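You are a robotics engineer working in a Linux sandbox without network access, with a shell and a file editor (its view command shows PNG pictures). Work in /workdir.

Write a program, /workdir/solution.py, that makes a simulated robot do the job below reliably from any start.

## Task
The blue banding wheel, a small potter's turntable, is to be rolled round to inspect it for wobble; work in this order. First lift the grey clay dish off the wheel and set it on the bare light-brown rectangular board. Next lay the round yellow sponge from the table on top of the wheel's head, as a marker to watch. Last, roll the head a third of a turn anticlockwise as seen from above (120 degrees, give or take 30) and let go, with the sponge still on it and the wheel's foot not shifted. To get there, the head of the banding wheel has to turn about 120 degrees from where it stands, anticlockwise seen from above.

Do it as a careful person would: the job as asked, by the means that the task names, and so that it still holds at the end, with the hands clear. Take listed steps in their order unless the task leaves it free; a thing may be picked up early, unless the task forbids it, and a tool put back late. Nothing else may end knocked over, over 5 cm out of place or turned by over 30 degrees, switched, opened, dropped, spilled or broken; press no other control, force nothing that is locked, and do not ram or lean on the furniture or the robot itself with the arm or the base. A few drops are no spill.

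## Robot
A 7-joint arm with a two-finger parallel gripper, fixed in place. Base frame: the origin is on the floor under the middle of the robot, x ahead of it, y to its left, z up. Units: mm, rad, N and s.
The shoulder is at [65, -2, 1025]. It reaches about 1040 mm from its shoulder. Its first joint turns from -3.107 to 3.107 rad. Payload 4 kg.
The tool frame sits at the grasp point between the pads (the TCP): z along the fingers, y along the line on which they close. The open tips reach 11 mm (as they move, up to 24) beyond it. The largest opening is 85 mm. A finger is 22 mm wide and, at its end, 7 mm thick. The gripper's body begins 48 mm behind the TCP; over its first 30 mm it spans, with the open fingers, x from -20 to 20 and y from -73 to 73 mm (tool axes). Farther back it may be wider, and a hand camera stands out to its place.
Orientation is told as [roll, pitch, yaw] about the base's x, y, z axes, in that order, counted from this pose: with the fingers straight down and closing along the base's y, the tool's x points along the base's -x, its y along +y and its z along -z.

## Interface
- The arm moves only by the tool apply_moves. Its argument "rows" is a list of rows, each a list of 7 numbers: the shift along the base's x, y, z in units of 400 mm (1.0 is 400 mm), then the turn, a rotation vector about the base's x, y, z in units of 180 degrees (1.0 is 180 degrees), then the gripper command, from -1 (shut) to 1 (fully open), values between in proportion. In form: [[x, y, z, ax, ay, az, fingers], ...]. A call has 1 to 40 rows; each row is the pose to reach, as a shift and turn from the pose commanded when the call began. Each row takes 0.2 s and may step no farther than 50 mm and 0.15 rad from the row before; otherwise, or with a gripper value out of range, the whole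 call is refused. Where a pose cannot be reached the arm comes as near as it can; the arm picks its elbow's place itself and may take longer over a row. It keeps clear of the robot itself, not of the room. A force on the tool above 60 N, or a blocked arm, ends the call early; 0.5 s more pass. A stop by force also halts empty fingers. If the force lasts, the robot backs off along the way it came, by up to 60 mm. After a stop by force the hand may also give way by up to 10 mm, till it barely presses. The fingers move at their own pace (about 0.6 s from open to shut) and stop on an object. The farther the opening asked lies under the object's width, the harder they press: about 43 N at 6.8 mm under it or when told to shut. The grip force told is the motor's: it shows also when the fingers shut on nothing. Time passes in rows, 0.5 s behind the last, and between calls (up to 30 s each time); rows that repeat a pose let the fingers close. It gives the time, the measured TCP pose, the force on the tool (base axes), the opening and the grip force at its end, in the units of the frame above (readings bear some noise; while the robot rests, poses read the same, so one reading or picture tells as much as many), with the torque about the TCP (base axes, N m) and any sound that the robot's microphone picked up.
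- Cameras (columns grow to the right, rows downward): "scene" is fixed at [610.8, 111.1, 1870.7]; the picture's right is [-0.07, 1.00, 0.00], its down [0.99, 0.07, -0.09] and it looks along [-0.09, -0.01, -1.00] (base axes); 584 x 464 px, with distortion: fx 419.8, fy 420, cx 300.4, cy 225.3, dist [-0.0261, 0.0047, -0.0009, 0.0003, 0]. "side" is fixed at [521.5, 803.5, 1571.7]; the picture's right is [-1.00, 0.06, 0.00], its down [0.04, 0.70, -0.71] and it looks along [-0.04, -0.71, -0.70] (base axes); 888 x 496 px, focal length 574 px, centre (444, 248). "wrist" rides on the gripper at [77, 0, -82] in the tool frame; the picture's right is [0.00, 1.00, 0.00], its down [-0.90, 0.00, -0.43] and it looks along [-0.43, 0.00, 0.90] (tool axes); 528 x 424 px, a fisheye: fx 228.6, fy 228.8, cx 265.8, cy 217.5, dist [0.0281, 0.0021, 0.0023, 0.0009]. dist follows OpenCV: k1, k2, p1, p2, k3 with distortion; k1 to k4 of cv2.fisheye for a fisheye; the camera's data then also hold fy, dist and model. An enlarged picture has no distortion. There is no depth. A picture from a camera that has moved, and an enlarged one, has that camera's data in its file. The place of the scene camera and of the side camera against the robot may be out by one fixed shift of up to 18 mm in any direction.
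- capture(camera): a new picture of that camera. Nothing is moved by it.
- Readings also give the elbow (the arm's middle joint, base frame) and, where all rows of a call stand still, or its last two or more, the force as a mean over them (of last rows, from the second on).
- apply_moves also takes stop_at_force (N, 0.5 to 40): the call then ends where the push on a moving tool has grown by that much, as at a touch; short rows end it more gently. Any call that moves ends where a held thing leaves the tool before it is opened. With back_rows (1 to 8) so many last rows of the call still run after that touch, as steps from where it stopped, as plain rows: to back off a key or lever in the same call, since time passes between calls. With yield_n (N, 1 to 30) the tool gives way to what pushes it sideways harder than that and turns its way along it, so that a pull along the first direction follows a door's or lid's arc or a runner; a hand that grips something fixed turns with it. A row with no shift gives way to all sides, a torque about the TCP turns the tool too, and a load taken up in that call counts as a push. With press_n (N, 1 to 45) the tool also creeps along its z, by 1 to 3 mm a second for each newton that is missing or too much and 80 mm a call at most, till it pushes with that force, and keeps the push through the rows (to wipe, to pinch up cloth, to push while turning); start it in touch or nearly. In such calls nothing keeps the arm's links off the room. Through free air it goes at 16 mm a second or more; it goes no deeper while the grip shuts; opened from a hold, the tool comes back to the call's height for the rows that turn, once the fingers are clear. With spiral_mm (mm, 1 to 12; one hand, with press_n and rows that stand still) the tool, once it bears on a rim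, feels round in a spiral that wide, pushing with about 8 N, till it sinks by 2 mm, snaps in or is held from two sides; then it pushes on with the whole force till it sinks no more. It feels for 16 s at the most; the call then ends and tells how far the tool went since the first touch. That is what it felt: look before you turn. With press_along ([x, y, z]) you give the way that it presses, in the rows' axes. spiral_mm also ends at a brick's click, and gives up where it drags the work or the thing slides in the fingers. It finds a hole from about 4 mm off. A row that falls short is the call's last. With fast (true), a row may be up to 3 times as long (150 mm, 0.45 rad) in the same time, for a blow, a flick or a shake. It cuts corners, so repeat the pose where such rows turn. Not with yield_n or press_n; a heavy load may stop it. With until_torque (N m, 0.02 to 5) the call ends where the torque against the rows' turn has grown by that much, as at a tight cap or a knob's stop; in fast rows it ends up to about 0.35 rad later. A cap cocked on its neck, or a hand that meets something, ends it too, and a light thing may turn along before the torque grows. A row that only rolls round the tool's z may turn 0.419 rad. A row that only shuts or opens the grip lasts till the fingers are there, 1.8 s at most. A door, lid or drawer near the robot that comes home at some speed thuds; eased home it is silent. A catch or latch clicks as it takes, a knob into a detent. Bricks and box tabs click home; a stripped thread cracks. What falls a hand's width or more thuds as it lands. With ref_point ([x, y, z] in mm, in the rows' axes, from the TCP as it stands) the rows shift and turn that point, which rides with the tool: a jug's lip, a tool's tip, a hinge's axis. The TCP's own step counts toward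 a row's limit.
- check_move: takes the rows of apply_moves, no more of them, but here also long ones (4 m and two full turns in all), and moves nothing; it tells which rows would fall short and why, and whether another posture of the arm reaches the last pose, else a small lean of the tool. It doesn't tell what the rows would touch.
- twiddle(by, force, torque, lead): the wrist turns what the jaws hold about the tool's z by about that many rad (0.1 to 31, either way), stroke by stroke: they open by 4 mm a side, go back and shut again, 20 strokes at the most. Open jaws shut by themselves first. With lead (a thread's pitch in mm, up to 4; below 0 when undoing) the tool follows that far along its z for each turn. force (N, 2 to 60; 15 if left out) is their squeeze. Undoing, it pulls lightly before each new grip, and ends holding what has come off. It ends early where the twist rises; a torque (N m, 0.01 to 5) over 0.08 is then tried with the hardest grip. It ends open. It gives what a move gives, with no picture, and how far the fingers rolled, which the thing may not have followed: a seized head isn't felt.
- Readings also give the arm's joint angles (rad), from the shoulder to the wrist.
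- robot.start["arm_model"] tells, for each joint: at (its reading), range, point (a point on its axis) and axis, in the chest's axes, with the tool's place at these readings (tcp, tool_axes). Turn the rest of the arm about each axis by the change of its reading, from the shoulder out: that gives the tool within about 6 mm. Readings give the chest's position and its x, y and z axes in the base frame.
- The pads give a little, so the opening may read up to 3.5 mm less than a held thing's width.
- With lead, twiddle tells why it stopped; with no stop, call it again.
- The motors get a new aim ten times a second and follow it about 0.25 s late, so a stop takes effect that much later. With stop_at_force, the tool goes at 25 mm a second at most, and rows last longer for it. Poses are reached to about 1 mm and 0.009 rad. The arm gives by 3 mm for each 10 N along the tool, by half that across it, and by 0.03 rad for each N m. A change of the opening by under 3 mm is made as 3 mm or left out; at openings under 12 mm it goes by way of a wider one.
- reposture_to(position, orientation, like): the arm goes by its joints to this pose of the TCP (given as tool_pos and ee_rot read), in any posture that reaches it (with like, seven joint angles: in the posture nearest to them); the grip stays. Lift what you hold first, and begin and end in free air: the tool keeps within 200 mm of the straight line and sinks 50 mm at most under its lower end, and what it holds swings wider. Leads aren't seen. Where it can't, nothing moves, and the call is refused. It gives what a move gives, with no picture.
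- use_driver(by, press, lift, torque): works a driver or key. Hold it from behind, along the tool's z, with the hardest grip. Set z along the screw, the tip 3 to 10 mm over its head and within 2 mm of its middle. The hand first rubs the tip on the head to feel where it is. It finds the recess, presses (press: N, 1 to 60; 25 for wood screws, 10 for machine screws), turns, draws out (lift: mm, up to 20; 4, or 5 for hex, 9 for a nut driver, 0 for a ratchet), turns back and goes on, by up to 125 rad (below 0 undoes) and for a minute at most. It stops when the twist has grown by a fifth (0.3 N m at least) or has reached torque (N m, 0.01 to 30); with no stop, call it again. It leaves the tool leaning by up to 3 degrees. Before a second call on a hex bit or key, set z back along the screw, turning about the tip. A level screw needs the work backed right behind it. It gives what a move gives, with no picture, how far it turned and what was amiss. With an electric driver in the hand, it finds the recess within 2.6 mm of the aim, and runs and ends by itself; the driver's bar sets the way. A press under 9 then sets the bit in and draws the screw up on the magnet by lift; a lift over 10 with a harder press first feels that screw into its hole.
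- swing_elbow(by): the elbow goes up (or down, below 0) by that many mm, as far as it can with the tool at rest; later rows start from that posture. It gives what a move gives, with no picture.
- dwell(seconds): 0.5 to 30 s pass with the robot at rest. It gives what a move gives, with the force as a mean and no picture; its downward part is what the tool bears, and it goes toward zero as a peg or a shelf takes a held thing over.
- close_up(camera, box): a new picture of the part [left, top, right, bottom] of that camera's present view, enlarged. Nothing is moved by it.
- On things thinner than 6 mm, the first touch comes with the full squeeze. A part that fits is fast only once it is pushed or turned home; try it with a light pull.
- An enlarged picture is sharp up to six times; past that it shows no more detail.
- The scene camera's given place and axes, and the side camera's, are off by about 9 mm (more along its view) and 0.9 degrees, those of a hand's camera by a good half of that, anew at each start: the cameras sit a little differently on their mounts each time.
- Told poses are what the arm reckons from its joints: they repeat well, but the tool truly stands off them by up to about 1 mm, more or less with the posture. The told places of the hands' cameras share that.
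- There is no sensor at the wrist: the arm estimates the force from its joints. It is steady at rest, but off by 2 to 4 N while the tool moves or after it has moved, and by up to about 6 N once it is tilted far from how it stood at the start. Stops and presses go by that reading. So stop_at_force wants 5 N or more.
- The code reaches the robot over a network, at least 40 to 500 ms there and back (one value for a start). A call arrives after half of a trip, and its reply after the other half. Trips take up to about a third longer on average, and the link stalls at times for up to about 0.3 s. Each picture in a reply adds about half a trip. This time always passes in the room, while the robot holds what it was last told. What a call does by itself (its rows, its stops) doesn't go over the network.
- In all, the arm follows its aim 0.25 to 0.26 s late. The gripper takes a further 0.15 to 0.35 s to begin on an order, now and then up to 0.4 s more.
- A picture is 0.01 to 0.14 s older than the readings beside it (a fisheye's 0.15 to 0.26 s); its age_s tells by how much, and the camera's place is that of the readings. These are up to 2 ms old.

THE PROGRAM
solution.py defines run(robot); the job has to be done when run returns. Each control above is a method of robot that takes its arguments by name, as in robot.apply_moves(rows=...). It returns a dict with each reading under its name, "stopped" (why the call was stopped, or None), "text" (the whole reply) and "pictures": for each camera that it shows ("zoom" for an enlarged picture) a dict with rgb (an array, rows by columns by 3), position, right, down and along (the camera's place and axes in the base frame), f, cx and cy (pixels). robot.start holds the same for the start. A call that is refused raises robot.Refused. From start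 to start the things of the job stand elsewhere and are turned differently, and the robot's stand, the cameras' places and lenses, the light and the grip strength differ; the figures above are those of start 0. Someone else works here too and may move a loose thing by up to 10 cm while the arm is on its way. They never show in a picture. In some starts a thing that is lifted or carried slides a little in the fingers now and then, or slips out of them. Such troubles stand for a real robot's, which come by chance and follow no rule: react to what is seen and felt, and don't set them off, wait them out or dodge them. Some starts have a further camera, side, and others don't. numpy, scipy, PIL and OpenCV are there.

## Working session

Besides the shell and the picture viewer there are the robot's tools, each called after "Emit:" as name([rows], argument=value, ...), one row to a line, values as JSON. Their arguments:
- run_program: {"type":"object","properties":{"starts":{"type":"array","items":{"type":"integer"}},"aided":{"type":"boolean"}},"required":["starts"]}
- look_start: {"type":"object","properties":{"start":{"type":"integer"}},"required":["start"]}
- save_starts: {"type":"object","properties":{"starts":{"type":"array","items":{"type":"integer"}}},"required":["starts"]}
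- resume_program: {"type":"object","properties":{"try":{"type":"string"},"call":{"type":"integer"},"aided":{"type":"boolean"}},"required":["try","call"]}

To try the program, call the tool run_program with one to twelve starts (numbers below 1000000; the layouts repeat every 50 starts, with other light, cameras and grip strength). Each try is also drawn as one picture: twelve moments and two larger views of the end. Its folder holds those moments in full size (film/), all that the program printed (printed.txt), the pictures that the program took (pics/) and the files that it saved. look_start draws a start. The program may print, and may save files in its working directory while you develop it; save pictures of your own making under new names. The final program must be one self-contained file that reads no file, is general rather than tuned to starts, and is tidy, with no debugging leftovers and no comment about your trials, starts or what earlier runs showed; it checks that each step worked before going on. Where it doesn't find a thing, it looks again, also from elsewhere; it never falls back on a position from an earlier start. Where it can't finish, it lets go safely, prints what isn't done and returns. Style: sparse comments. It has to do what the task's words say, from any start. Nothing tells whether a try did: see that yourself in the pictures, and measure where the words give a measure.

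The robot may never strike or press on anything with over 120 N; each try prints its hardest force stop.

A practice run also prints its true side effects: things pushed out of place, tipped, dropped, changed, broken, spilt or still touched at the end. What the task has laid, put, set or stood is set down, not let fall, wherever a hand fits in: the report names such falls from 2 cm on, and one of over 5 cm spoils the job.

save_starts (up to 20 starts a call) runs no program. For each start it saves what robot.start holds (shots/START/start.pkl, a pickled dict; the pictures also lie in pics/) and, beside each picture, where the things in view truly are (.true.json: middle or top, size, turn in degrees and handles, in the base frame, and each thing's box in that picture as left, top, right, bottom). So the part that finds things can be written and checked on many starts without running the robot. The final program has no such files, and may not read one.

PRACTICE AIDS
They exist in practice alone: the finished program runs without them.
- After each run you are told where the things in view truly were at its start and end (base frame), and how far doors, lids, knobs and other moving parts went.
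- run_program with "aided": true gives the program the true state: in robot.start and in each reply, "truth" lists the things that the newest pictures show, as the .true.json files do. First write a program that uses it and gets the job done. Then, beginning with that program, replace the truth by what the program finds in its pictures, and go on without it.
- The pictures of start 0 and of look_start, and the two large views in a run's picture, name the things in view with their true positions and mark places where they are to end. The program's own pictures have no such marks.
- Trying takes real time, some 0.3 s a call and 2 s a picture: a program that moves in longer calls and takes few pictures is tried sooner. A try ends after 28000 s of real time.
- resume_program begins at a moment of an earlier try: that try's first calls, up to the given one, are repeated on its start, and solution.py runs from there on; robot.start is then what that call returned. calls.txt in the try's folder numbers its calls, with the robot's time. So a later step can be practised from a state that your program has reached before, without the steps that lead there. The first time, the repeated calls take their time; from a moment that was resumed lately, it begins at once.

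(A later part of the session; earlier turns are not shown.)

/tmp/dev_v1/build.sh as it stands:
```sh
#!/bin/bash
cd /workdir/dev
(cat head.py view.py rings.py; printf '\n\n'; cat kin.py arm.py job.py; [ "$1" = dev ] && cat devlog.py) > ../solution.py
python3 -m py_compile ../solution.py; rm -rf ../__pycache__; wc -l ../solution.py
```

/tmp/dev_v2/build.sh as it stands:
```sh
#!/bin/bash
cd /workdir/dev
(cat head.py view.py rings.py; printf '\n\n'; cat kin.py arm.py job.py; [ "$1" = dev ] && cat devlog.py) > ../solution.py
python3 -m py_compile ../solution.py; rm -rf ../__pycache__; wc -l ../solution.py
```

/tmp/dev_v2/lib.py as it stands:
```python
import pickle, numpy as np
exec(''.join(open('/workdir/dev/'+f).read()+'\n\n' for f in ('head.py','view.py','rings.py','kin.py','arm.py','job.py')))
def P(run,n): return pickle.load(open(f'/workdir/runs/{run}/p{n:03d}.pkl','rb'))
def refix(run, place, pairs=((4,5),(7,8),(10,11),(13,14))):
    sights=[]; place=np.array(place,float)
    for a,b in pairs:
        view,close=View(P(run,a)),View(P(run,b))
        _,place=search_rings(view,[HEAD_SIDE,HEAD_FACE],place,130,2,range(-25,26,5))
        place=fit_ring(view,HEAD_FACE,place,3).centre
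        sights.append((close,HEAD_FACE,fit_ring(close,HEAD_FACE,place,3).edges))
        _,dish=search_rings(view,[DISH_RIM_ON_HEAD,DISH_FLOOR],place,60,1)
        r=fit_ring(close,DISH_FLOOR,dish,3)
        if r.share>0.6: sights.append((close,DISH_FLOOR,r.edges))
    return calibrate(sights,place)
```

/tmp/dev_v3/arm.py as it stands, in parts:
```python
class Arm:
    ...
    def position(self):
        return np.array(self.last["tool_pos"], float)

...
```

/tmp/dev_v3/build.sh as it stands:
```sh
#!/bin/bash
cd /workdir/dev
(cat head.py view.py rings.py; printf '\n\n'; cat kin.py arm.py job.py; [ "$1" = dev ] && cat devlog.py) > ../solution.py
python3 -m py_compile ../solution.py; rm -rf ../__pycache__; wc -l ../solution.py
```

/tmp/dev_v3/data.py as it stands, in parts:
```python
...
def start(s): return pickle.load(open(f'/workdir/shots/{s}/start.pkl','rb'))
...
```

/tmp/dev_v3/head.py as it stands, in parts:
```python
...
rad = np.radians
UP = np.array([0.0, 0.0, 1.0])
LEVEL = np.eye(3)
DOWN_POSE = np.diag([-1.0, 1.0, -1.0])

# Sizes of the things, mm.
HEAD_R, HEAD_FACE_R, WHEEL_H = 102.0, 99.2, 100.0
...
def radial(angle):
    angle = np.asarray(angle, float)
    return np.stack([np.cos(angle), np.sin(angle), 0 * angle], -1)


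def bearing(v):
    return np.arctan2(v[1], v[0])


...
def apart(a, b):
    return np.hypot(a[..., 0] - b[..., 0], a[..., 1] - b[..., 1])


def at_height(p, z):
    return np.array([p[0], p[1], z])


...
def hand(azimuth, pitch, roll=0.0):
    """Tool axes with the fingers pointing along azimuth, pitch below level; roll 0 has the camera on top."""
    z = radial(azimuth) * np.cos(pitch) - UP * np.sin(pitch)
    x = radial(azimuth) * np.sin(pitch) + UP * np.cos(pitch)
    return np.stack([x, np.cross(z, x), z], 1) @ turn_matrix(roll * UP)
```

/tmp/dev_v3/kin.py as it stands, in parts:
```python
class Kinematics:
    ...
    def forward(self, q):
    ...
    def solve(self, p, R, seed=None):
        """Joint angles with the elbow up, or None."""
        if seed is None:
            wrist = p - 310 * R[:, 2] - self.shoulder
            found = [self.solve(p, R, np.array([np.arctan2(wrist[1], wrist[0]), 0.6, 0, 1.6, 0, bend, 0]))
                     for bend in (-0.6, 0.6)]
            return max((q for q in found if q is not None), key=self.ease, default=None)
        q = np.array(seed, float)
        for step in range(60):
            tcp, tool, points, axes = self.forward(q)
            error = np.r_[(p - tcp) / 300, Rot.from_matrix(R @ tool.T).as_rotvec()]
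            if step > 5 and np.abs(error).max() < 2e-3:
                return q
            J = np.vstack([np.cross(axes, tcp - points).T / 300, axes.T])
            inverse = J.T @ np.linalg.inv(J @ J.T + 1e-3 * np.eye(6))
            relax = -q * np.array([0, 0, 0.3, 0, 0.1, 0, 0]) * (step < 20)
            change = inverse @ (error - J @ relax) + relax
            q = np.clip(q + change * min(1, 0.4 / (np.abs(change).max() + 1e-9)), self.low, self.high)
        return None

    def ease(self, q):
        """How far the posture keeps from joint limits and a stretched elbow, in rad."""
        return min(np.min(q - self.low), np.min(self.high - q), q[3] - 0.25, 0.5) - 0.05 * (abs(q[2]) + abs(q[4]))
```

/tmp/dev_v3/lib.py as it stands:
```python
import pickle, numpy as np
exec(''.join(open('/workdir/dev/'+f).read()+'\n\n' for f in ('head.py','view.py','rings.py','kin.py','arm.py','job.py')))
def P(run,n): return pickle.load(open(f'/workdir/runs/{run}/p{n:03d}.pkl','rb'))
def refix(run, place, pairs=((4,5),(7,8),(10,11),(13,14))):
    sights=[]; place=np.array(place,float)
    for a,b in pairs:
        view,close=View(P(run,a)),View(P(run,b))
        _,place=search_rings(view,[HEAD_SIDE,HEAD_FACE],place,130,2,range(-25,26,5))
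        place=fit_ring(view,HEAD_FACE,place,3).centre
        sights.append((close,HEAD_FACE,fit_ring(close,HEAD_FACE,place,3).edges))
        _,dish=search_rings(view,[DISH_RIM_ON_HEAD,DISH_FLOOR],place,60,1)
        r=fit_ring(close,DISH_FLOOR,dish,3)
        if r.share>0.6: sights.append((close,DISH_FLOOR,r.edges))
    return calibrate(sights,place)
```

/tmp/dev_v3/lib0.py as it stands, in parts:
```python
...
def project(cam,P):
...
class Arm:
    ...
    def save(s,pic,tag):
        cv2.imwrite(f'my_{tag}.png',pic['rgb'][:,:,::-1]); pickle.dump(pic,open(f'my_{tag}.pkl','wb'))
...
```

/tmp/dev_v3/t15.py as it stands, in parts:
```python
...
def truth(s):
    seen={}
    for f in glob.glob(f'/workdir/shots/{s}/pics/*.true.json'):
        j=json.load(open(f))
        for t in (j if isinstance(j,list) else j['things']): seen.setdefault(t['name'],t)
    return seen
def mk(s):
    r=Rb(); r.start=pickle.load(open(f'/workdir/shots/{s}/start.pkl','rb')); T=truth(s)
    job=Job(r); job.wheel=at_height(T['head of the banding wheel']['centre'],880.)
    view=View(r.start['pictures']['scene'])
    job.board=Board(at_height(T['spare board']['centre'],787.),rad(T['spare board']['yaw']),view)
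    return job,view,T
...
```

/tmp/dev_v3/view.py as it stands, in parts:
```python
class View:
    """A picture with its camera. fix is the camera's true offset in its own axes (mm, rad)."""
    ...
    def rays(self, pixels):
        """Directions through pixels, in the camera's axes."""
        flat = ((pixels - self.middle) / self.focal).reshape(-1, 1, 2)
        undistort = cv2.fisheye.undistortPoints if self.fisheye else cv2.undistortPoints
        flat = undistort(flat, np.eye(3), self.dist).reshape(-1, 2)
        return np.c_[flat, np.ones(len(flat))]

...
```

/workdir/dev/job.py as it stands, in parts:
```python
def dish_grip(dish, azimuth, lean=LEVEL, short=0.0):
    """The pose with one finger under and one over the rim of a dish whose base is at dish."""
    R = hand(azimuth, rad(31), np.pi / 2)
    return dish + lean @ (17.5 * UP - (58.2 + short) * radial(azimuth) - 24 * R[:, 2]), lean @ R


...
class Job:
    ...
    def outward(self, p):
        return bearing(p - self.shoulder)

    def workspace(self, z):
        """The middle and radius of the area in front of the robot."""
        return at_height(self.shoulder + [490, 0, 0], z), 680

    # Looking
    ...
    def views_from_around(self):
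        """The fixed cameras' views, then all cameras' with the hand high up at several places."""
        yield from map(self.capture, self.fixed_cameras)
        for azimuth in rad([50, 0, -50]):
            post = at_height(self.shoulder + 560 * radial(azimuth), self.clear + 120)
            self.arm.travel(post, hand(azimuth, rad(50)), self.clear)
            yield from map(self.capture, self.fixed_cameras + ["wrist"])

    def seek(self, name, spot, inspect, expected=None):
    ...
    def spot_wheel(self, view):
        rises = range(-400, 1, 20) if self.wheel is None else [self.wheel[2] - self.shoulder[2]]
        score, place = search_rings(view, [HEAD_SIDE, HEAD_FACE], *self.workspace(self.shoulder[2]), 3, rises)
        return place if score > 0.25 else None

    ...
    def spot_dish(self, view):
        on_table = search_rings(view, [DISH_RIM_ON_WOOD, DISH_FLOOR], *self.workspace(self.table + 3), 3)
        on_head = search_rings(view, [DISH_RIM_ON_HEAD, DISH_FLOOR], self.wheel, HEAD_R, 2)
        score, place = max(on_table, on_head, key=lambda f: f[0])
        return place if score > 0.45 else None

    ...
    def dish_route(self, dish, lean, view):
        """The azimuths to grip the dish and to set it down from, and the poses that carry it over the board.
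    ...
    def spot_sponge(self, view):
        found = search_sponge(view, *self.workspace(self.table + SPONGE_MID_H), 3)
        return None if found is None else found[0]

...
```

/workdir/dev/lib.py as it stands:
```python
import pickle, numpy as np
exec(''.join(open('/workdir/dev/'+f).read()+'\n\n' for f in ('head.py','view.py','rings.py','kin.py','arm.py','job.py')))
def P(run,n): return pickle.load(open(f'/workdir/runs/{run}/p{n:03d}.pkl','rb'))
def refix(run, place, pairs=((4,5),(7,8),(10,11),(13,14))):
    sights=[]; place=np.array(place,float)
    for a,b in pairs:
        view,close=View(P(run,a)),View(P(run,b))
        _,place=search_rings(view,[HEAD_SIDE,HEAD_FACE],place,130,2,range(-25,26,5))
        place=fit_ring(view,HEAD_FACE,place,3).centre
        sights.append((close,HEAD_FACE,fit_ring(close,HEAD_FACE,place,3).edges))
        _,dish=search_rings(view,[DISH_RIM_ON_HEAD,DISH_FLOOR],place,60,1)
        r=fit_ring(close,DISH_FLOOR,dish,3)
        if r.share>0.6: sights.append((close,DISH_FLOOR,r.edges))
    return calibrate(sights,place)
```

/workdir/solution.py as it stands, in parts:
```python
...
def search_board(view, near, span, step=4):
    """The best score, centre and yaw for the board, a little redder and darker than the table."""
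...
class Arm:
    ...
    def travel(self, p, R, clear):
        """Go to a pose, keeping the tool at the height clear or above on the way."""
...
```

View /workdir/runs/023_start31/film.png

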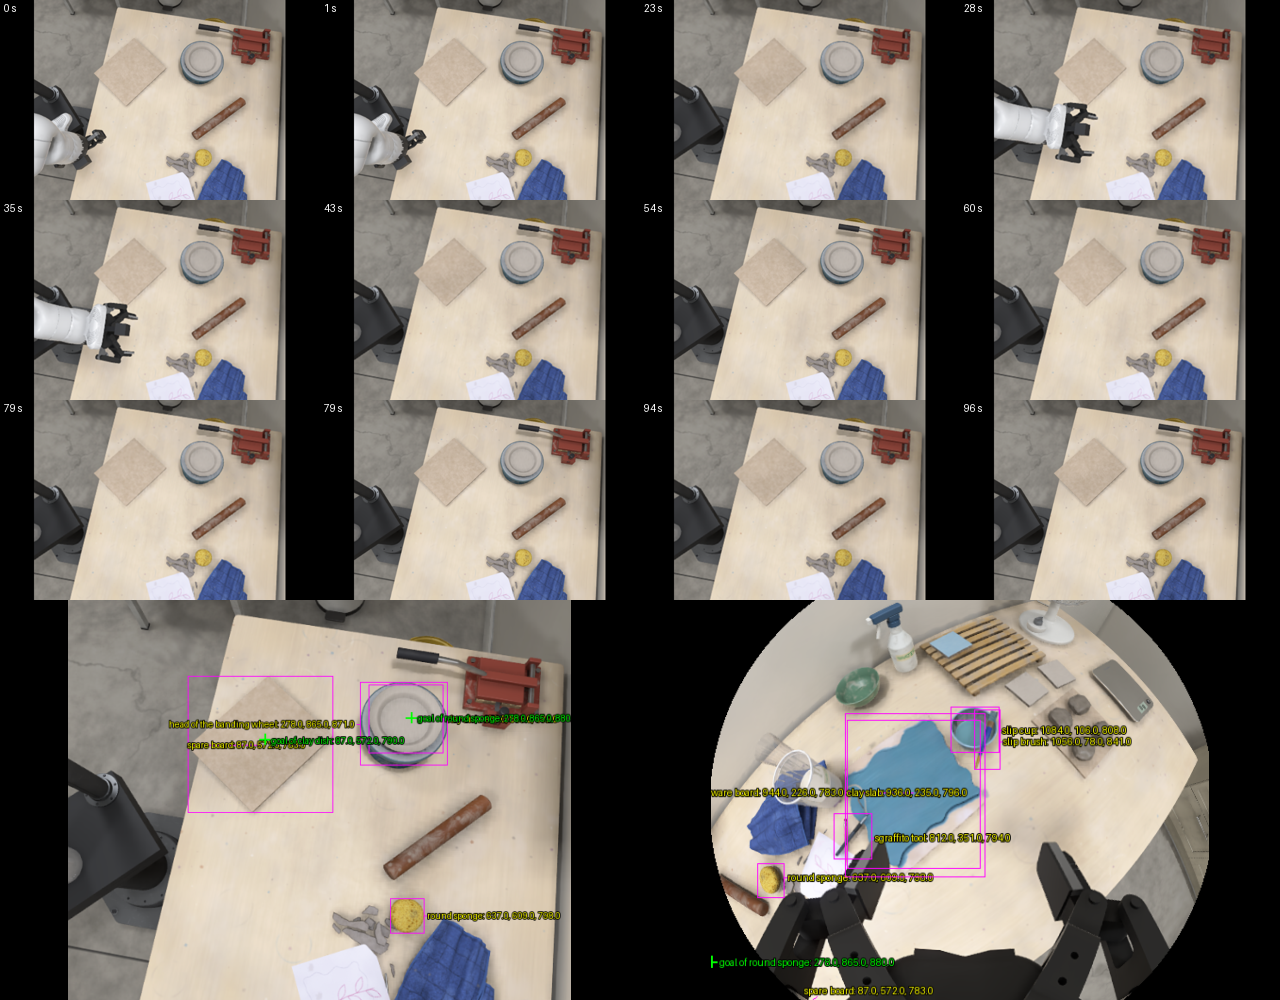

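Emit:
save_starts(starts=[31,81,131,181,231,281,20,21,22,23,24,25,26,27,28,29,30,32,33,34])

```text
shots/31: start.pkl, pics/000_scene.true.json, pics/000_wrist.true.json, pics/000_side.true.json
shots/81: start.pkl, pics/000_scene.true.json, pics/000_wrist.true.json, pics/000_side.true.json
shots/131: start.pkl, pics/000_scene.true.json, pics/000_wrist.true.json, pics/000_side.true.json
shots/181: start.pkl, pics/000_scene.true.json, pics/000_wrist.true.json, pics/000_side.true.json
shots/231: start.pkl, pics/000_scene.true.json, pics/000_wrist.true.json, pics/000_side.true.json
shots/281: start.pkl, pics/000_scene.true.json, pics/000_wrist.true.json, pics/000_side.true.json
shots/20: start.pkl, pics/000_scene.true.json, pics/000_wrist.true.json, pics/000_side.true.json
shots/21: start.pkl, pics/000_scene.true.json, pics/000_wrist.true.json, pics/000_side.true.json
shots/22: start.pkl, pics/000_scene.true.json, pics/000_wrist.true.json, pics/000_side.true.json
shots/23: start.pkl, pics/000_scene.true.json, pics/000_wrist.true.json, pics/000_side.true.json
shots/24: start.pkl, pics/000_scene.true.json, pics/000_wrist.true.json, pics/000_side.true.json
shots/25: start.pkl, pics/000_scene.true.json, pics/000_wrist.true.json, pics/000_side.true.json
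shots/26: start.pkl, pics/000_scene.true.json, pics/000_wrist.true.json, pics/000_side.true.json
shots/27: start.pkl, pics/000_scene.true.json, pics/000_wrist.true.json, pics/000_side.true.json
shots/28: start.pkl, pics/000_scene.true.json, pics/000_wrist.true.json, pics/000_side.true.json
shots/29: start.pkl, pics/000_scene.true.json, pics/000_wrist.true.json, pics/000_side.true.json
shots/30: start.pkl, pics/000_scene.true.json, pics/000_wrist.true.json, pics/000_side.true.json
shots/32: start.pkl, pics/000_scene.true.json, pics/000_wrist.true.json, pics/000_side.true.json
shots/33: start.pkl, pics/000_scene.true.json, pics/000_wrist.true.json, pics/000_side.true.json
shots/34: start.pkl, pics/000_scene.true.json, pics/000_wrist.true.json, pics/000_side.true.json
```

```bash
cd /workdir/dev && cat > t23.py <<'EOF'
from t15 import *
import os,sys
for s in sorted(map(int,os.listdir('/workdir/shots'))):
    st=pickle.load(open(f'/workdir/shots/{s}/start.pkl','rb')); T=truth(s); k=Kinematics(st)
    out=f"{s} sh {k.shoulder} tool {np.array(st['tool_pos'])} q0 {st['joint angles'][0]:.2f}"
    for n in ('scene','side'):
        if n in st['pictures']:
            v=View(st['pictures'][n]); hit=v.position+v.axes[2]*(800-v.position[2])/v.axes[2,2]
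            out+=f" {n} hit {hit[:2].round()} az {np.degrees(bearing(hit-k.shoulder)):.0f}"
    out+=' | '+' '.join(f"{np.degrees(bearing(np.array(T[n]['centre'])-k.shoulder)):.0f}/{apart(np.array(T[n]['centre']),k.shoulder):.0f}" for n in ('head of the banding wheel','spare board','round sponge'))
    print(out)
EOF
python3 t23.py
```

```text
0 sh [  64.8   -2.5 1024.8] tool [ 220.2  304.3 1186.7] q0 1.11 scene hit [512. 104.] az 13 side hit [478.  27.] az 4 | 32/750 8/448 -8/825
1 sh [  64.6   -2.6 1024.8] tool [ 223.2  303.1 1173.9] q0 1.08 scene hit [550. 104.] az 12 side hit [495.  57.] az 8 | 25/861 14/361 -5/769
2 sh [  64.7   -2.3 1024.9] tool [ 227.9  365.5 1095.9] q0 1.14 scene hit [677. 263.] az 23 side hit [692. 204.] az 18 | 29/854 33/557 -1/767
3 sh [  56.    -3.6 1024.9] tool [ 447.6   19.7 1090. ] q0 -0.84 scene hit [539.  47.] az 6 side hit [554.   3.] az 1 | 23/808 11/397 -8/833
4 sh [  63.1   -4.3 1024.7] tool [ 365.6  231.4 1172.2] q0 0.62 scene hit [424.  77.] az 13 side hit [545. 118.] az 14 | 42/626 15/287 -1/718
5 sh [  59.4   -5.1 1024.8] tool [ 366.5  -85.  1180.5] q0 -0.13 scene hit [594. 160.] az 17 side hit [506. -32.] az -3 | 26/739 9/388 -8/780
6 sh [  65.1   -1.3 1024.8] tool [ 142.3  348.2 1107. ] q0 1.33 scene hit [513. 245.] az 29 side hit [498. 266.] az 32 | 32/790 41/445 -1/766
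7 sh [  60.8   -5.3 1024.8] tool [ 444.5 -116.  1121.1] q0 0.13 scene hit [566. 160.] az 18 side hit [500. -10.] az -1 | 31/712 17/467 -5/823
8 sh [  61.8   -5.1 1024.9] tool [ 360.8  106.5 1185.4] q0 0.32 scene hit [551.  92.] az 11 side hit [ 600. -171.] az -17 | 19/813 -5/383 -12/787
9 sh [  64.5   -3.  1024.8] tool [ 283.7  246.6 1178.7] q0 0.98 scene hit [410.  38.] az 7 side hit [405. 200.] az 31 | 39/589 -16/290 -5/720
10 sh [  63.9   -3.4 1024.7] tool [ 459.   -28.5 1126.1] q0 0.86 scene hit [473.  29.] az 5 side hit [445. -13.] az -1 | 34/706 1/355 -9/776
11 sh [  61.4   -5.2 1024.8] tool [ 486.3  242.6 1100.5] q0 0.28 scene hit [685. 126.] az 12 side hit [710. 324.] az 27 | 26/849 16/439 -5/772
12 sh [  60.2   -5.3 1024.8] tool [ 424.6 -176.8 1089.1] q0 0.04 scene hit [538.  71.] az 9 side hit [508.  30.] az 5 | 34/773 -8/388 -5/823
13 sh [  65.     2.4 1024.8] tool [ 370.3   67.9 1163.3] q0 2.00 scene hit [463.  54.] az 7 side hit [478. 175.] az 23 | 25/733 34/367 -10/726
14 sh [  60.    -5.6 1024.9] tool [ 430.8 -160.7 1120.8] q0 -0.02 scene hit [574. 113.] az 13 side hit [471.  -9.] az -0 | 30/732 -7/367 -5/774
15 sh [  62.    -4.9 1024.9] tool [ 331.9  177.  1166. ] q0 0.38 scene hit [360.  36.] az 8 side hit [437. 326.] az 41 | 39/593 20/300 -5/722
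16 sh [  65.     1.7 1024.7] tool [ 375.6    7.  1138.6] q0 1.92 scene hit [457.  55.] az 8 side hit [499.  20.] az 2 | 33/673 15/369 -5/819
17 sh [  64.9    1.8 1024.9] tool [ 375.5   36.  1158.8] q0 1.96 scene hit [552. 111.] az 13 side hit [541. 199.] az 22 | 28/781 18/399 -6/720
18 sh [  60.5   -5.3 1025. ] tool [ 433.2  154.5 1181.9] q0 0.11 scene hit [635. 131.] az 13 side hit [554.  72.] az 9 | 27/823 23/389 -5/773
19 sh [  65.1   -2.1 1024.8] tool [ 241.8  400.2 1094.9] q0 1.18 scene hit [545. 101.] az 12 side hit [658. 323.] az 29 | 21/875 20/589 -8/824
20 sh [  60.7   -5.3 1024.7] tool [ 449.  -102.1 1124. ] q0 0.17 scene hit [472. 136.] az 19 side hit [548.  -5.] az -0 | 35/716 9/381 -5/773
21 sh [  59.8   -5.4 1024.9] tool [ 429.7 -163.9 1147.3] q0 -0.04 scene hit [478.  10.] az 2 side hit [492. 150.] az 20 | 32/699 0/352 -8/780
22 sh [  64.9   -2.  1024.8] tool [ 191.8  323.5 1149.6] q0 1.15 scene hit [451. 105.] az 16 side hit [450.  -1.] az 0 | 30/626 -3/331 -9/775
23 sh [  59.9   -5.3 1024.9] tool [ 433.   153.9 1173.2] q0 -0.00 scene hit [571. 120.] az 14 side hit [659. 216.] az 20 | 23/823 -10/419 -8/829
24 sh [  63.8   -3.8 1024.7] tool [ 360.5  284.9 1103.7] q0 0.78 scene hit [608. 172.] az 18 side hit [569.  29.] az 4 | 27/808 20/450 -5/820
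25 sh [  60.1   -5.4 1024.8] tool [ 512.7  180.  1100.1] q0 0.01 scene hit [583.  17.] az 2 side hit [632. 352.] az 32 | 24/794 14/428 -8/779
26 sh [  59.8   -5.5 1024.6] tool [ 368.5  -76.2 1188.3] q0 -0.02 scene hit [635. 144.] az 15 side hit [519. -30.] az -3 | 26/850 7/381 -5/774
27 sh [  64.3   -2.9 1024.7] tool [ 251.   280.  1154.1] q0 0.96 scene hit [575.  91.] az 10 side hit [730.  16.] az 2 | 27/819 13/476 -5/770
28 sh [  64.5   -2.9 1024.8] tool [ 280.2  251.  1182.6] q0 0.97 scene hit [506. 145.] az 19 side hit [451.  46.] az 7 | 35/722 31/321 -1/717
29 sh [  65.     1.8 1025. ] tool [ 376.7    4.8 1139.4] q0 1.92 scene hit [549. 168.] az 19 side hit [543. 282.] az 30 | 29/864 18/447 -2/766
30 sh [  57.5   -4.7 1024.7] tool [ 410.7  133.1 1097.1] q0 -0.47 scene hit [548.  57.] az 7 side hit [500. -18.] az -2 | 26/740 10/435 -8/782
31 sh [  63.6   -3.8 1024.7] tool [ 370.   288.5 1164.3] q0 0.75 scene hit [294. 605.] az 69 side hit [300. 562.] az 67 | 76/895 88/576 47/839
32 sh [  64.1   -3.3 1024.8] tool [ 257.3  274.5 1147.9] q0 0.94 scene hit [525. 159.] az 19 side hit [509.  50.] az 7 | 34/659 7/320 -5/770
33 sh [  62.6   -4.7 1024.6] tool [ 433.3  -46.8 1158.8] q0 0.56 scene hit [564.  68.] az 8 side hit [528.  28.] az 4 | 32/750 -0/363 -8/826
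34 sh [  64.9   -2.1 1024.7] tool [ 220.2  379.  1115. ] q0 1.16 scene hit [475. 176.] az 23 side hit [498.  51.] az 7 | 27/817 9/414 -5/769
81 sh [  62.8   -4.8 1024.7] tool [ 392.6  239.  1151.3] q0 0.52 scene hit [308. 586.] az 67 side hit [199. 621.] az 78 | 76/896 88/577 47/840
131 sh [  65.2   -1.7 1024.8] tool [ 166.5  337.2 1127. ] q0 1.26 scene hit [310. 572.] az 67 side hit [127. 653.] az 85 | 76/892 88/574 47/837
181 sh [  65.3    0.6 1024.8] tool [  29.7  374.6 1156.6] q0 1.69 scene hit [289. 501.] az 66 side hit [155. 843.] az 84 | 76/890 88/572 47/835
231 sh [  65.3   -1.8 1024.9] tool [-125.1  354.8 1127.8] q0 1.23 scene hit [313. 604.] az 68 side hit [160. 649.] az 82 | 76/892 88/574 47/837
281 sh [  65.7   -1.  1024.7] tool [ 119.3  356.4 1159.3] q0 1.40 scene hit [297. 568.] az 68 side hit [300. 563.] az 67 | 76/892 88/573 47/836
```

View /workdir/shots/31/pics/000_side.png

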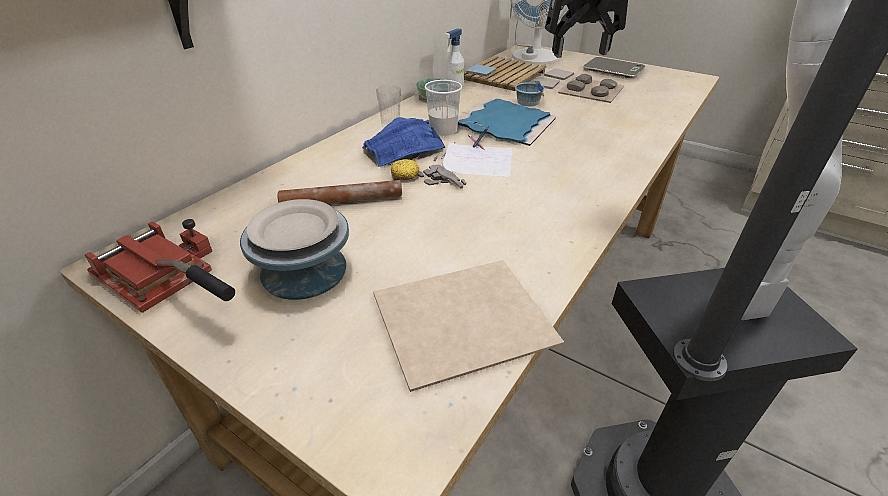

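```bash
cd /workdir/dev && python3 - <<'EOF'
from PIL import Image
ims=[Image.open(f'/workdir/shots/{s}/pics/000_{c}.png') for s,c in ((81,'side'),(131,'side'),(181,'side'),(0,'side'))]
W=max(i.width for i in ims); H=max(i.height for i in ims)
out=Image.new('RGB',(2*W,2*H))
for k,i in enumerate(ims): out.paste(i,((k%2)*W,(k//2)*H))
out.save('/tmp/s4.png'); print(W,H,[i.size for i in ims])
EOF
python3 -c "
import pickle; s=pickle.load(open('/workdir/shots/31/start.pkl','rb')); print(s.keys()); print(s['text'][:1500]); print(s['arm_model'])"
```

```text
888 496 [(888, 496), (888, 496), (888, 496), (888, 496)]
dict_keys(['stopped', 'text', 't', 'tool_pos', 'ee_rot', 'ft_force', 'ft_torque', 'finger_gap', 'finger_force', 'joint angles', 'elbow', 'chest position', 'chest axes', 'pictures', 'arm_model'])
t: 0.0
tool_pos: [370.0, 288.5, 1164.3]
ee_rot: [0.0, 0.0, 0.002]
ft_force: [0.0, 0.0, 0.0]
ft_torque: [0.0, 0.0, 0.0]
finger_gap: 85.1
finger_force: 0.1
joint angles: [0.749, 0.271, 0.005, 1.162, 0.0, 1.71, 2.398]
elbow: [145.9, 73.0, 1430.3]
chest position: [-0.1, 0.1, 1024.7]
chest axes: [[1.0, 0.0004, 0.0], [-0.0004, 1.0, 0.0], [0.0, 0.0, 1.0]]
{'at': [0.74892, 0.27035, 0.00436, 1.16152, -0.00087, 1.71025, 2.39843], 'range': [[-3.05433, 3.05433], [-2.19911, 2.19911], [-3.05433, 3.05433], [0.03491, 2.53073], [-3.05433, 3.05433], [-2.04204, 2.04204], [-3.05433, 3.05433]], 'point': [[60.0, 0.0, -128.4], [63.7, -3.9, 0.0], [109.1, 29.6, 202.7], [146.0, 72.6, 405.5], [293.4, 217.2, 434.3], [370.4, 288.5, 449.0], [370.3, 288.5, 281.5]], 'axis': [[0.0, 0.0, 1.0], [-0.6809, 0.7324, 0.0], [-0.1956, -0.1818, -0.9637], [-0.6778, 0.7353, -0.0012], [-0.7281, -0.6714, -0.1385], [-0.6779, 0.7352, -0.0003], [0.0001, 0.0006, 1.0]], 'slides': [False, False, False, False, False, False, False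], 'tcp': [370.2, 288.4, 139.5], 'tool_axes': [[-1.0, -0.0016, 0.0001], [-0.0016, 1.0, -0.0006], [-0.0001, -0.0006, -1.0]]}
```

View /tmp/s4.png

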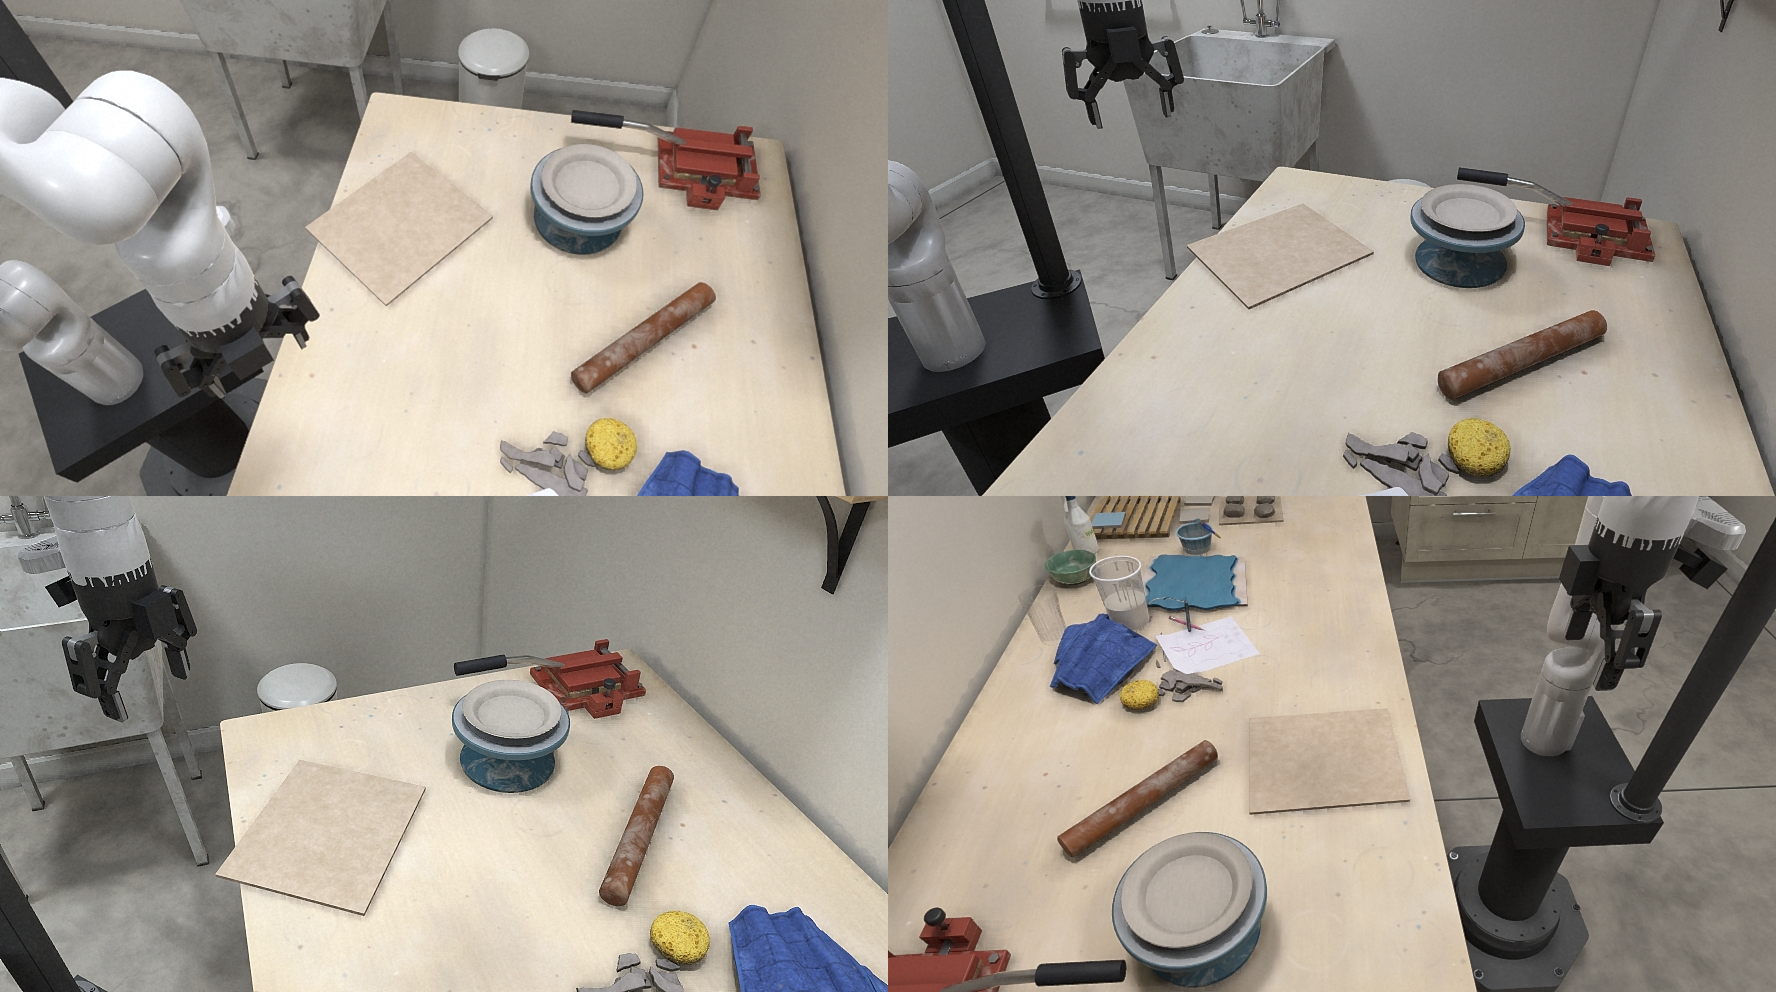

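```bash
cd /workdir/dev && cat > t24.py <<'EOF'
from t15 import *
A=[];b=[]
obs=((31,(700,358),(868,0)),(131,(167,281),(78,0)),(0,(748,304),(880,40)))
V={s:View(pickle.load(open(f'/workdir/shots/{s}/start.pkl','rb'))['pictures']['side']) for s,_,_ in obs}
for s,px,_ in obs:
    v=V[s]; d=v.rays(np.array([px],float))[0]@v.axes; d/=np.linalg.norm(d)
    Pm=np.eye(3)-np.outer(d,d); A.append(Pm); b.append(Pm@v.position)
p=np.linalg.lstsq(np.vstack(A),np.concatenate(b),rcond=None)[0]; print(p)
for s,px,top in obs:
    v=V[s]; print(s,px,v.project(p),top,[v.project(p+h*UP).round() for h in (300,500,700)], 'mm/px',np.dot(p-v.position,v.axes[2])/v.focal[0])
EOF
python3 t24.py; grep -h -A1 REFUSED /workdir/runs/01[56]*/log.txt | cut -c1-400 | head
```

```text
[-58.4 165.7 765.7]
31 (700, 358) [706.1 359. ] (868, 0) [array([779., 215.]), array([856.,  64.]), array([ 977., -177.])] mm/px 1.7447719397277708
131 (167, 281) [172.8 279.4] (78, 0) [array([125., 131.]), array([83., -1.]), array([  27., -174.])] mm/px 1.9096207129788056
0 (748, 304) [743.5 303.5] (880, 40) [array([820., 170.]), array([896.,  37.]), array([1012., -166.])] mm/px 1.815047129796746
REFUSED reposture_to it found no way there; nothing moved
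23 apply_moves 15 {} t 77.7 [502.0, 269.6, 999.0] [-1.023, -0.004, 2.962] F [1.8, 2.0, 1.5] gap 18.0 0.0 q [-0.4, 0.56, -0.6, 1.95, -1.12, 0.76, 0.61]   
--
REFUSED reposture_to it found no way there; nothing moved
40 apply_moves 12 {} t 109.8 [303.7, -78.3, 1000.4] [0.005, 0.169, 2.836] F [-0.5, -2.9, -0.3] gap 85.3 0.0 q [-2.38, 0.29, -2.26, 2.18, 0.31, 1.0, -0.34]   
```

```bash
cd /workdir/dev && cp ../solution.py /tmp/solution_v4.py && cp -r /workdir/dev /tmp/dev_v4 && python3 - <<'EOF'
s=open('head.py').read()
s=s.replace("""DOWN_POSE = np.diag([-1.0, 1.0, -1.0])
""","""DOWN_POSE = np.diag([-1.0, 1.0, -1.0])
MAST = np.array([-60.0, 165.0])  # the pole on the robot's own stand
""")
open('head.py','w').write(s)
s=open('kin.py').read()
s=s.replace("""                return q
            J""","""                return q if self.from_mast(q) > 0 else None
            J""")
old=s[s.index("    def ease(self"):]
new='''    def from_mast(self, q):
        tcp, _, points, _ = self.forward(q)
        return apart(np.linspace(points, [*points[1:], tcp], 8), MAST).min() - 95

    def ease(self, q):
        """How far the posture keeps from joint limits, a stretched elbow and the mast, in rad."""
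        margins = [*(q - self.low), *(self.high - q), q[3] - 0.25, self.from_mast(q) / 120, 0.5]
        return min(margins) - 0.05 * (abs(q[2]) + abs(q[4]))
'''
s=s.replace(old,new)
open('kin.py','w').write(s)
s=open('job.py').read()
s=s.replace('''        """The middle and radius of the area in front of the robot."""
        return at_height(self.shoulder + [490, 0, 0], z), 680
''','''        """The middle and radius of the area that the scene camera is aimed at."""
        scene = self.robot.start["pictures"]["scene"]
        position, along = np.array(scene["position"]), np.array(scene["along"])
        return position + along * (z - position[2]) / along[2], 680
''')
s=s.replace('''        for azimuth in rad([50, 0, -50]):
            post = at_height(self.shoulder + 560 * radial(azimuth), self.clear + 120)
            self.arm.travel(post, hand(azimuth, rad(50)), self.clear)
            yield from map(self.capture, self.fixed_cameras + ["wrist"])
''','''        for azimuth in self.outward(self.workspace(self.shoulder[2] - 200)[0]) + rad([30, -10, -55]):
            post = at_height(self.shoulder + 560 * radial(azimuth), self.clear + 120), hand(azimuth, rad(50))
            if self.arm.kinematics.solve(*post) is not None:
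                self.arm.travel(*post, self.clear)
                yield from map(self.capture, self.fixed_cameras + ["wrist"])
''')
open('job.py','w').write(s)
EOF
cat > t25.py <<'EOF'
from t15 import *
import os,sys
from multiprocessing import Pool
def one(s):
    job,view,T=mk(s); W=job.wheel; st=job.robot.start; out=f'{s:4d}'
    for n in job.fixed_cameras:
        v=View(st['pictures'][n]); job.wheel=None
        w=job.spot_wheel(v); job.wheel=W
        sc,c,yaw=search_board(v,*job.workspace(787.))
        sp=job.spot_sponge(v); d=job.spot_dish(v)
        e=lambda p,name:'  --' if p is None else '%4.0f'%apart(p,np.array(T[name]['centre']))
        out+=f" | {n} wheel {e(w,'head of the banding wheel')} board {e(c if sc>0.45 else None,'spare board')} ({sc:.2f}) sponge {e(sp,'round sponge')} dish {e(d,'clay dish')}"
    return out
if __name__=='__main__':
    for o in Pool(os.cpu_count()).imap(one,sorted(map(int,os.listdir('/workdir/shots')))): print(o)
EOF
nproc; time OMP_NUM_THREADS=1 python3 t25.py
```

```text
2
   0 | scene wheel    1 board    6 (0.84) sponge    7 dish    3 | side wheel   14 board   17 (0.76) sponge   25 dish   14
   1 | scene wheel    7 board   14 (0.78) sponge    8 dish    6 | side wheel   23 board   28 (0.71) sponge   36 dish   --
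   2 | scene wheel   20 board   17 (0.82) sponge   15 dish   15 | side wheel   15 board   14 (0.85) sponge   13 dish   10
   3 | scene wheel   28 board   24 (0.55) sponge   23 dish   24 | side wheel    2 board    4 (0.77) sponge   10 dish    6
   4 | scene wheel   16 board    7 (0.64) sponge   11 dish   10 | side wheel   29 board   21 (0.55) sponge   29 dish   22
   5 | scene wheel   13 board   18 (0.80) sponge   17 dish   15 | side wheel    8 board    3 (0.77) sponge    6 dish    4
   6 | scene wheel   27 board   20 (0.79) sponge   25 dish   24 | side wheel   11 board    8 (0.81) sponge    6 dish   --
   7 | scene wheel   11 board   10 (0.80) sponge   10 dish   10 | side wheel   10 board   11 (0.63) sponge   14 dish   13
   8 | scene wheel   20 board   19 (0.78) sponge   22 dish   17 | side wheel   11 board   16 (0.72) sponge   23 dish   --
   9 | scene wheel    9 board   19 (0.75) sponge   11 dish    8 | side wheel   14 board    5 (0.74) sponge    2 dish   --
  10 | scene wheel   32 board   30 (0.69) sponge   29 dish   33 | side wheel   12 board   16 (0.64) sponge   27 dish   --
  11 | scene wheel   10 board   12 (0.80) sponge   12 dish    8 | side wheel   15 board   10 (0.70) sponge   17 dish   --
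  12 | scene wheel   25 board   22 (0.73) sponge   26 dish   20 | side wheel    7 board   24 (0.78) sponge   18 dish   12
  13 | scene wheel   20 board   17 (0.70) sponge   19 dish   18 | side wheel   24 board    8 (0.76) sponge    8 dish   --
  14 | scene wheel   14 board   21 (0.70) sponge   17 dish   16 | side wheel    9 board   16 (0.58) sponge   16 dish   12
  15 | scene wheel    9 board   12 (0.48) sponge   11 dish    9 | side wheel   20 board    5 (0.64) sponge    8 dish   --
  16 | scene wheel    5 board    8 (0.65) sponge    7 dish    4 | side wheel   19 board   11 (0.70) sponge    8 dish   13
  17 | scene wheel    7 board    7 (0.78) sponge    3 dish    7 | side wheel   31 board    4 (0.82) sponge    8 dish   --
  18 | scene wheel   14 board   16 (0.66) sponge   15 dish   16 | side wheel   14 board   12 (0.70) sponge   20 dish   13
  19 | scene wheel   13 board    5 (0.82) sponge    9 dish   11 | side wheel   17 board   16 (0.76) sponge   19 dish  515
  20 | scene wheel   18 board   23 (0.69) sponge   27 dish   21 | side wheel   13 board   12 (0.58) sponge   27 dish   17
  21 | scene wheel   18 board   10 (0.67) sponge   15 dish   16 | side wheel   14 board    9 (0.75) sponge    8 dish   --
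  22 | scene wheel   22 board   25 (0.73) sponge   22 dish   24 | side wheel   15 board   19 (0.68) sponge   29 dish   19
  23 | scene wheel   17 board   18 (0.75) sponge   21 dish   14 | side wheel    8 board    9 (0.74) sponge    5 dish   --
  24 | scene wheel   27 board   30 (0.81) sponge   31 dish   27 | side wheel   13 board   15 (0.67) sponge   22 dish   18
  25 | scene wheel   22 board   21 (0.55) sponge   24 dish   18 | side wheel   10 board    8 (0.81) sponge   12 dish   --
  26 | scene wheel   12 board    6 (0.76) sponge   11 dish   16 | side wheel    3 board    6 (0.75) sponge   11 dish    3
  27 | scene wheel    8 board   10 (0.83) sponge   12 dish    6 | side wheel    2 board    3 (0.76) sponge    8 dish   --
  28 | scene wheel    9 board   13 (0.67) sponge    9 dish   11 | side wheel   12 board   13 (0.66) sponge    9 dish   14
  29 | scene wheel   18 board   23 (0.84) sponge   16 dish   19 | side wheel   13 board   11 (0.85) sponge   16 dish   --
  30 | scene wheel   17 board   17 (0.80) sponge   19 dish   20 | side wheel    5 board   20 (0.85) sponge   18 dish   12
  31 | scene wheel   15 board   21 (0.81) sponge   26 dish   24 | side wheel   19 board   15 (0.65) sponge   44 dish   --
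  32 | scene wheel   26 board   21 (0.74) sponge   27 dish   27 | side wheel   13 board   15 (0.71) sponge   21 dish   15
  33 | scene wheel   16 board   16 (0.73) sponge   11 dish   13 | side wheel    8 board    5 (0.73) sponge    4 dish    2
  34 | scene wheel    0 board    8 (0.85) sponge    6 dish    8 | side wheel    7 board    9 (0.83) sponge    4 dish    4
  81 | scene wheel    1 board    2 (0.82) sponge    6 dish    2 | side wheel   27 board   16 (0.81) sponge   21 dish   18
 131 | scene wheel    6 board    6 (0.82) sponge    7 dish    6 | side wheel   17 board   20 (0.65) sponge   13 dish   --
 181 | scene wheel   15 board   12 (0.81) sponge   14 dish   12 | side wheel    8 board    8 (0.75) sponge   12 dish   --
 231 | scene wheel   11 board   10 (0.81) sponge   18 dish   14 | side wheel   20 board   10 (0.83) sponge   12 dish  465
 281 | scene wheel   17 board   15 (0.79) sponge   17 dish   21 | side wheel    5 board    6 (0.70) sponge   11 dish   --
real	9m8.384s
user	17m23.229s
sys	0m22.976s
```

```bash
cd /workdir/dev && cat > t26.py <<'EOF'
from t15 import *
import sys
for s in map(int,sys.argv[1:]):
    job,view,T=mk(s); b=job.board; K=job.arm.kinematics
    t=time.time(); first,last,carry=job.dish_route(job.wheel,LEVEL,view); t=time.time()-t
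    q=None; info=[]
    for p,R in [dish_grip(job.wheel,first),*carry,dish_grip(b.centre,last)]:
        q=K.solve(p,R,q); info.append('%.0f/%.2f'%(K.from_mast(q),K.ease(q)))
    print(s,job.wheel[:2],b.centre[:2],'ideal %.0f pick %.0f set %.0f'%tuple(np.degrees([bearing(job.wheel-b.centre),first,last])),*info,'%.1fs'%t)
EOF
python3 t26.py 31 0 2 6 13 28; ./build.sh dev
```

```text
31 [278. 865.] [ 87. 572.] ideal 57 pick 80 set 130 99/0.46 94/0.47 108/0.37 109/0.30 109/0.40 109/0.42 2.3s
0 [700. 396.] [508.  63.] ideal 60 pick 60 set 60 109/0.44 109/0.45 109/0.43 108/0.36 107/0.37 107/0.34 1.9s
2 [810. 415.] [531. 303.] ideal 22 pick 10 set -10 109/0.43 109/0.42 108/0.43 100/0.40 94/0.41 89/0.39 2.2s
6 [737. 415.] [401. 290.] ideal 20 pick 10 set -20 109/0.44 109/0.43 96/0.31 73/0.36 60/0.38 62/0.39 2.8s
13 [728. 315.] [370. 206.] ideal 17 pick 60 set 110 109/0.44 109/0.44 108/0.42 109/0.43 109/0.45 109/0.45 3.2s
28 [653. 415.] [341. 160.] ideal 39 pick 70 set 100 109/0.44 109/0.44 109/0.42 109/0.43 109/0.45 109/0.42 1.9s
965 ../solution.py
```

Emit:
run_program(starts=[31,81,131,22], aided=true)

```text
start 31: the program ran to its end; ended at 146 s after 68 calls; force stops 0; side effects: none; picture: runs/025_start31/film.png
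truly, at the start (base frame, mm): clay dish middle [278.0, 865.0, 892.0], turned -45.0 degrees; spare board middle [87.0, 572.0, 783.0], turned -80.0 degrees; round sponge middle [637.0, 609.0, 798.0]; banding wheel top [278.0, 865.0, 880.0], turned -45.0 degrees; head of the banding wheel middle [278.0, 865.0, 871.0], turned to -0.0 degrees (shut 0.0, open 360.0)
truly, at the end (base frame, mm): clay dish middle [87.0, 573.0, 799.0], turned -3.0 degrees; spare board middle [87.0, 572.0, 783.0], turned -80.0 degrees; round sponge middle [259.0, 884.0, 898.0]; banding wheel top [278.0, 865.0, 880.0], turned 71.0 degrees; head of the banding wheel middle [278.0, 865.0, 871.0], turned to 116.0 degrees (shut 0.0, open 360.0); banding wheel middle [278.0, 865.0, 811.0], turned -45.0 degrees; rolling pin middle [538.0, 782.0, 801.0], turned 89.0 degrees; lever of the tile press middle [291.0, 1133.0, 834.0], turned to -0.0 degrees (shut 0.0, open 88.0); lifting knob of the tile press middle [341.0, 1143.0, 809.0], slid to -0.0 (shut 0.0, open 10.0)
truly, parts that move: head of the banding wheel turns from 0 (shut) to 360 (open) degrees: -0 at the start, -0 to 117 on the way, 116 at the end; lever of the tile press turns from 0 (shut) to 88 (open) degrees: -0 at the start, -0 to -0 on the way, -0 at the end; lifting knob of the tile press slides from 0 (shut) to 10 (open) mm: -0 at the start, -0 to -0 on the way, -0 at the end
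The head has turned by 114 degrees.
calls 68

start 81: the program ran to its end; ended at 168 s after 68 calls; force stops 0; side effects: none; picture: runs/025_start81/film.png
truly, at the start (base frame, mm): clay dish middle [278.0, 865.0, 892.0], turned -45.0 degrees; spare board middle [87.0, 572.0, 783.0], turned -80.0 degrees; round sponge middle [637.0, 609.0, 798.0]; banding wheel top [278.0, 865.0, 880.0], turned -45.0 degrees; head of the banding wheel middle [278.0, 865.0, 871.0], turned to -0.0 degrees (shut 0.0, open 360.0)
truly, at the end (base frame, mm): clay dish middle [88.0, 570.0, 799.0], turned 5.0 degrees; spare board middle [87.0, 572.0, 783.0], turned -80.0 degrees; round sponge middle [259.0, 885.0, 898.0]; banding wheel top [278.0, 865.0, 880.0], turned 72.0 degrees; head of the banding wheel middle [278.0, 865.0, 871.0], turned to 117.3 degrees (shut 0.0, open 360.0); banding wheel middle [278.0, 865.0, 811.0], turned -45.0 degrees; rolling pin middle [538.0, 782.0, 801.0], turned 89.0 degrees; lever of the tile press middle [291.0, 1133.0, 834.0], turned to -0.0 degrees (shut 0.0, open 88.0); lifting knob of the tile press middle [341.0, 1143.0, 809.0], slid to -0.0 (shut 0.0, open 10.0)
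truly, parts that move: head of the banding wheel turns from 0 (shut) to 360 (open) degrees: -0 at the start, -0.8 to 119.3 on the way, 117.3 at the end; lever of the tile press turns from 0 (shut) to 88 (open) degrees: -0 at the start, -0 to -0 on the way, -0 at the end; lifting knob of the tile press slides from 0 (shut) to 10 (open) mm: -0 at the start, -0 to -0 on the way, -0 at the end
The head has turned by 113 degrees.
calls 68

start 131: the program ran to its end; ended at 148 s after 69 calls; force stops 0; side effects: none; picture: runs/025_start131/film.png
truly, at the start (base frame, mm): clay dish middle [278.0, 865.0, 892.0], turned -45.0 degrees; spare board middle [87.0, 572.0, 783.0], turned -80.0 degrees; round sponge middle [637.0, 609.0, 798.0]; banding wheel top [278.0, 865.0, 880.0], turned -45.0 degrees; head of the banding wheel middle [278.0, 865.0, 871.0], turned to -0.0 degrees (shut 0.0, open 360.0)
truly, at the end (base frame, mm): clay dish middle [91.0, 575.0, 799.0], turned 6.0 degrees; spare board middle [87.0, 572.0, 783.0], turned -80.0 degrees; round sponge middle [258.0, 881.0, 898.0]; banding wheel top [278.0, 865.0, 880.0], turned 75.0 degrees; head of the banding wheel middle [278.0, 865.0, 871.0], turned to 119.6 degrees (shut 0.0, open 360.0); banding wheel middle [278.0, 865.0, 811.0], turned -45.0 degrees; rolling pin middle [538.0, 782.0, 801.0], turned 89.0 degrees; lever of the tile press middle [291.0, 1133.0, 834.0], turned to -0.0 degrees (shut 0.0, open 88.0); lifting knob of the tile press middle [341.0, 1143.0, 809.0], slid to -0.0 (shut 0.0, open 10.0)
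truly, parts that move: head of the banding wheel turns from 0 (shut) to 360 (open) degrees: -0 at the start, -0 to 120.6 on the way, 119.6 at the end; lever of the tile press turns from 0 (shut) to 88 (open) degrees: -0 at the start, -0 to -0 on the way, -0 at the end; lifting knob of the tile press slides from 0 (shut) to 10 (open) mm: -0 at the start, -0 to -0 on the way, -0 at the end
The head has turned by 115 degrees.
calls 69

start 22: the program ran to its end; ended at 157 s after 68 calls; force stops 0; side effects: none; picture: runs/025_start22/film.png
truly, at the start (base frame, mm): clay dish middle [605.0, 315.0, 892.0], turned -90.0 degrees; spare board middle [396.0, -17.0, 783.0], turned -61.0 degrees; round sponge middle [831.0, -120.0, 798.0]; banding wheel top [605.0, 315.0, 880.0], turned -90.0 degrees; head of the banding wheel middle [605.0, 315.0, 871.0], turned to -0.0 degrees (shut 0.0, open 360.0)
truly, at the end (base frame, mm): clay dish middle [397.0, -13.0, 799.0], turned -93.0 degrees; spare board middle [396.0, -17.0, 783.0], turned -61.0 degrees; round sponge middle [607.0, 343.0, 898.0]; banding wheel top [605.0, 315.0, 880.0], turned 27.0 degrees; head of the banding wheel middle [605.0, 315.0, 871.0], turned to 116.7 degrees (shut 0.0, open 360.0); banding wheel middle [605.0, 315.0, 811.0], turned -90.0 degrees; rolling pin middle [729.0, 72.0, 801.0], turned 44.0 degrees
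truly, parts that move: head of the banding wheel turns from 0 (shut) to 360 (open) degrees: -0 at the start, -1.1 to 117.4 on the way, 116.7 at the end; lever of the tile press turns from 0 (shut) to 88 (open) degrees: -0 at the start, -0 to -0 on the way, -0 at the end; lifting knob of the tile press slides from 0 (shut) to 10 (open) mm: -0 at the start, -0 to -0 on the way, -0 at the end
The head has turned by 114 degrees.
calls 68
```

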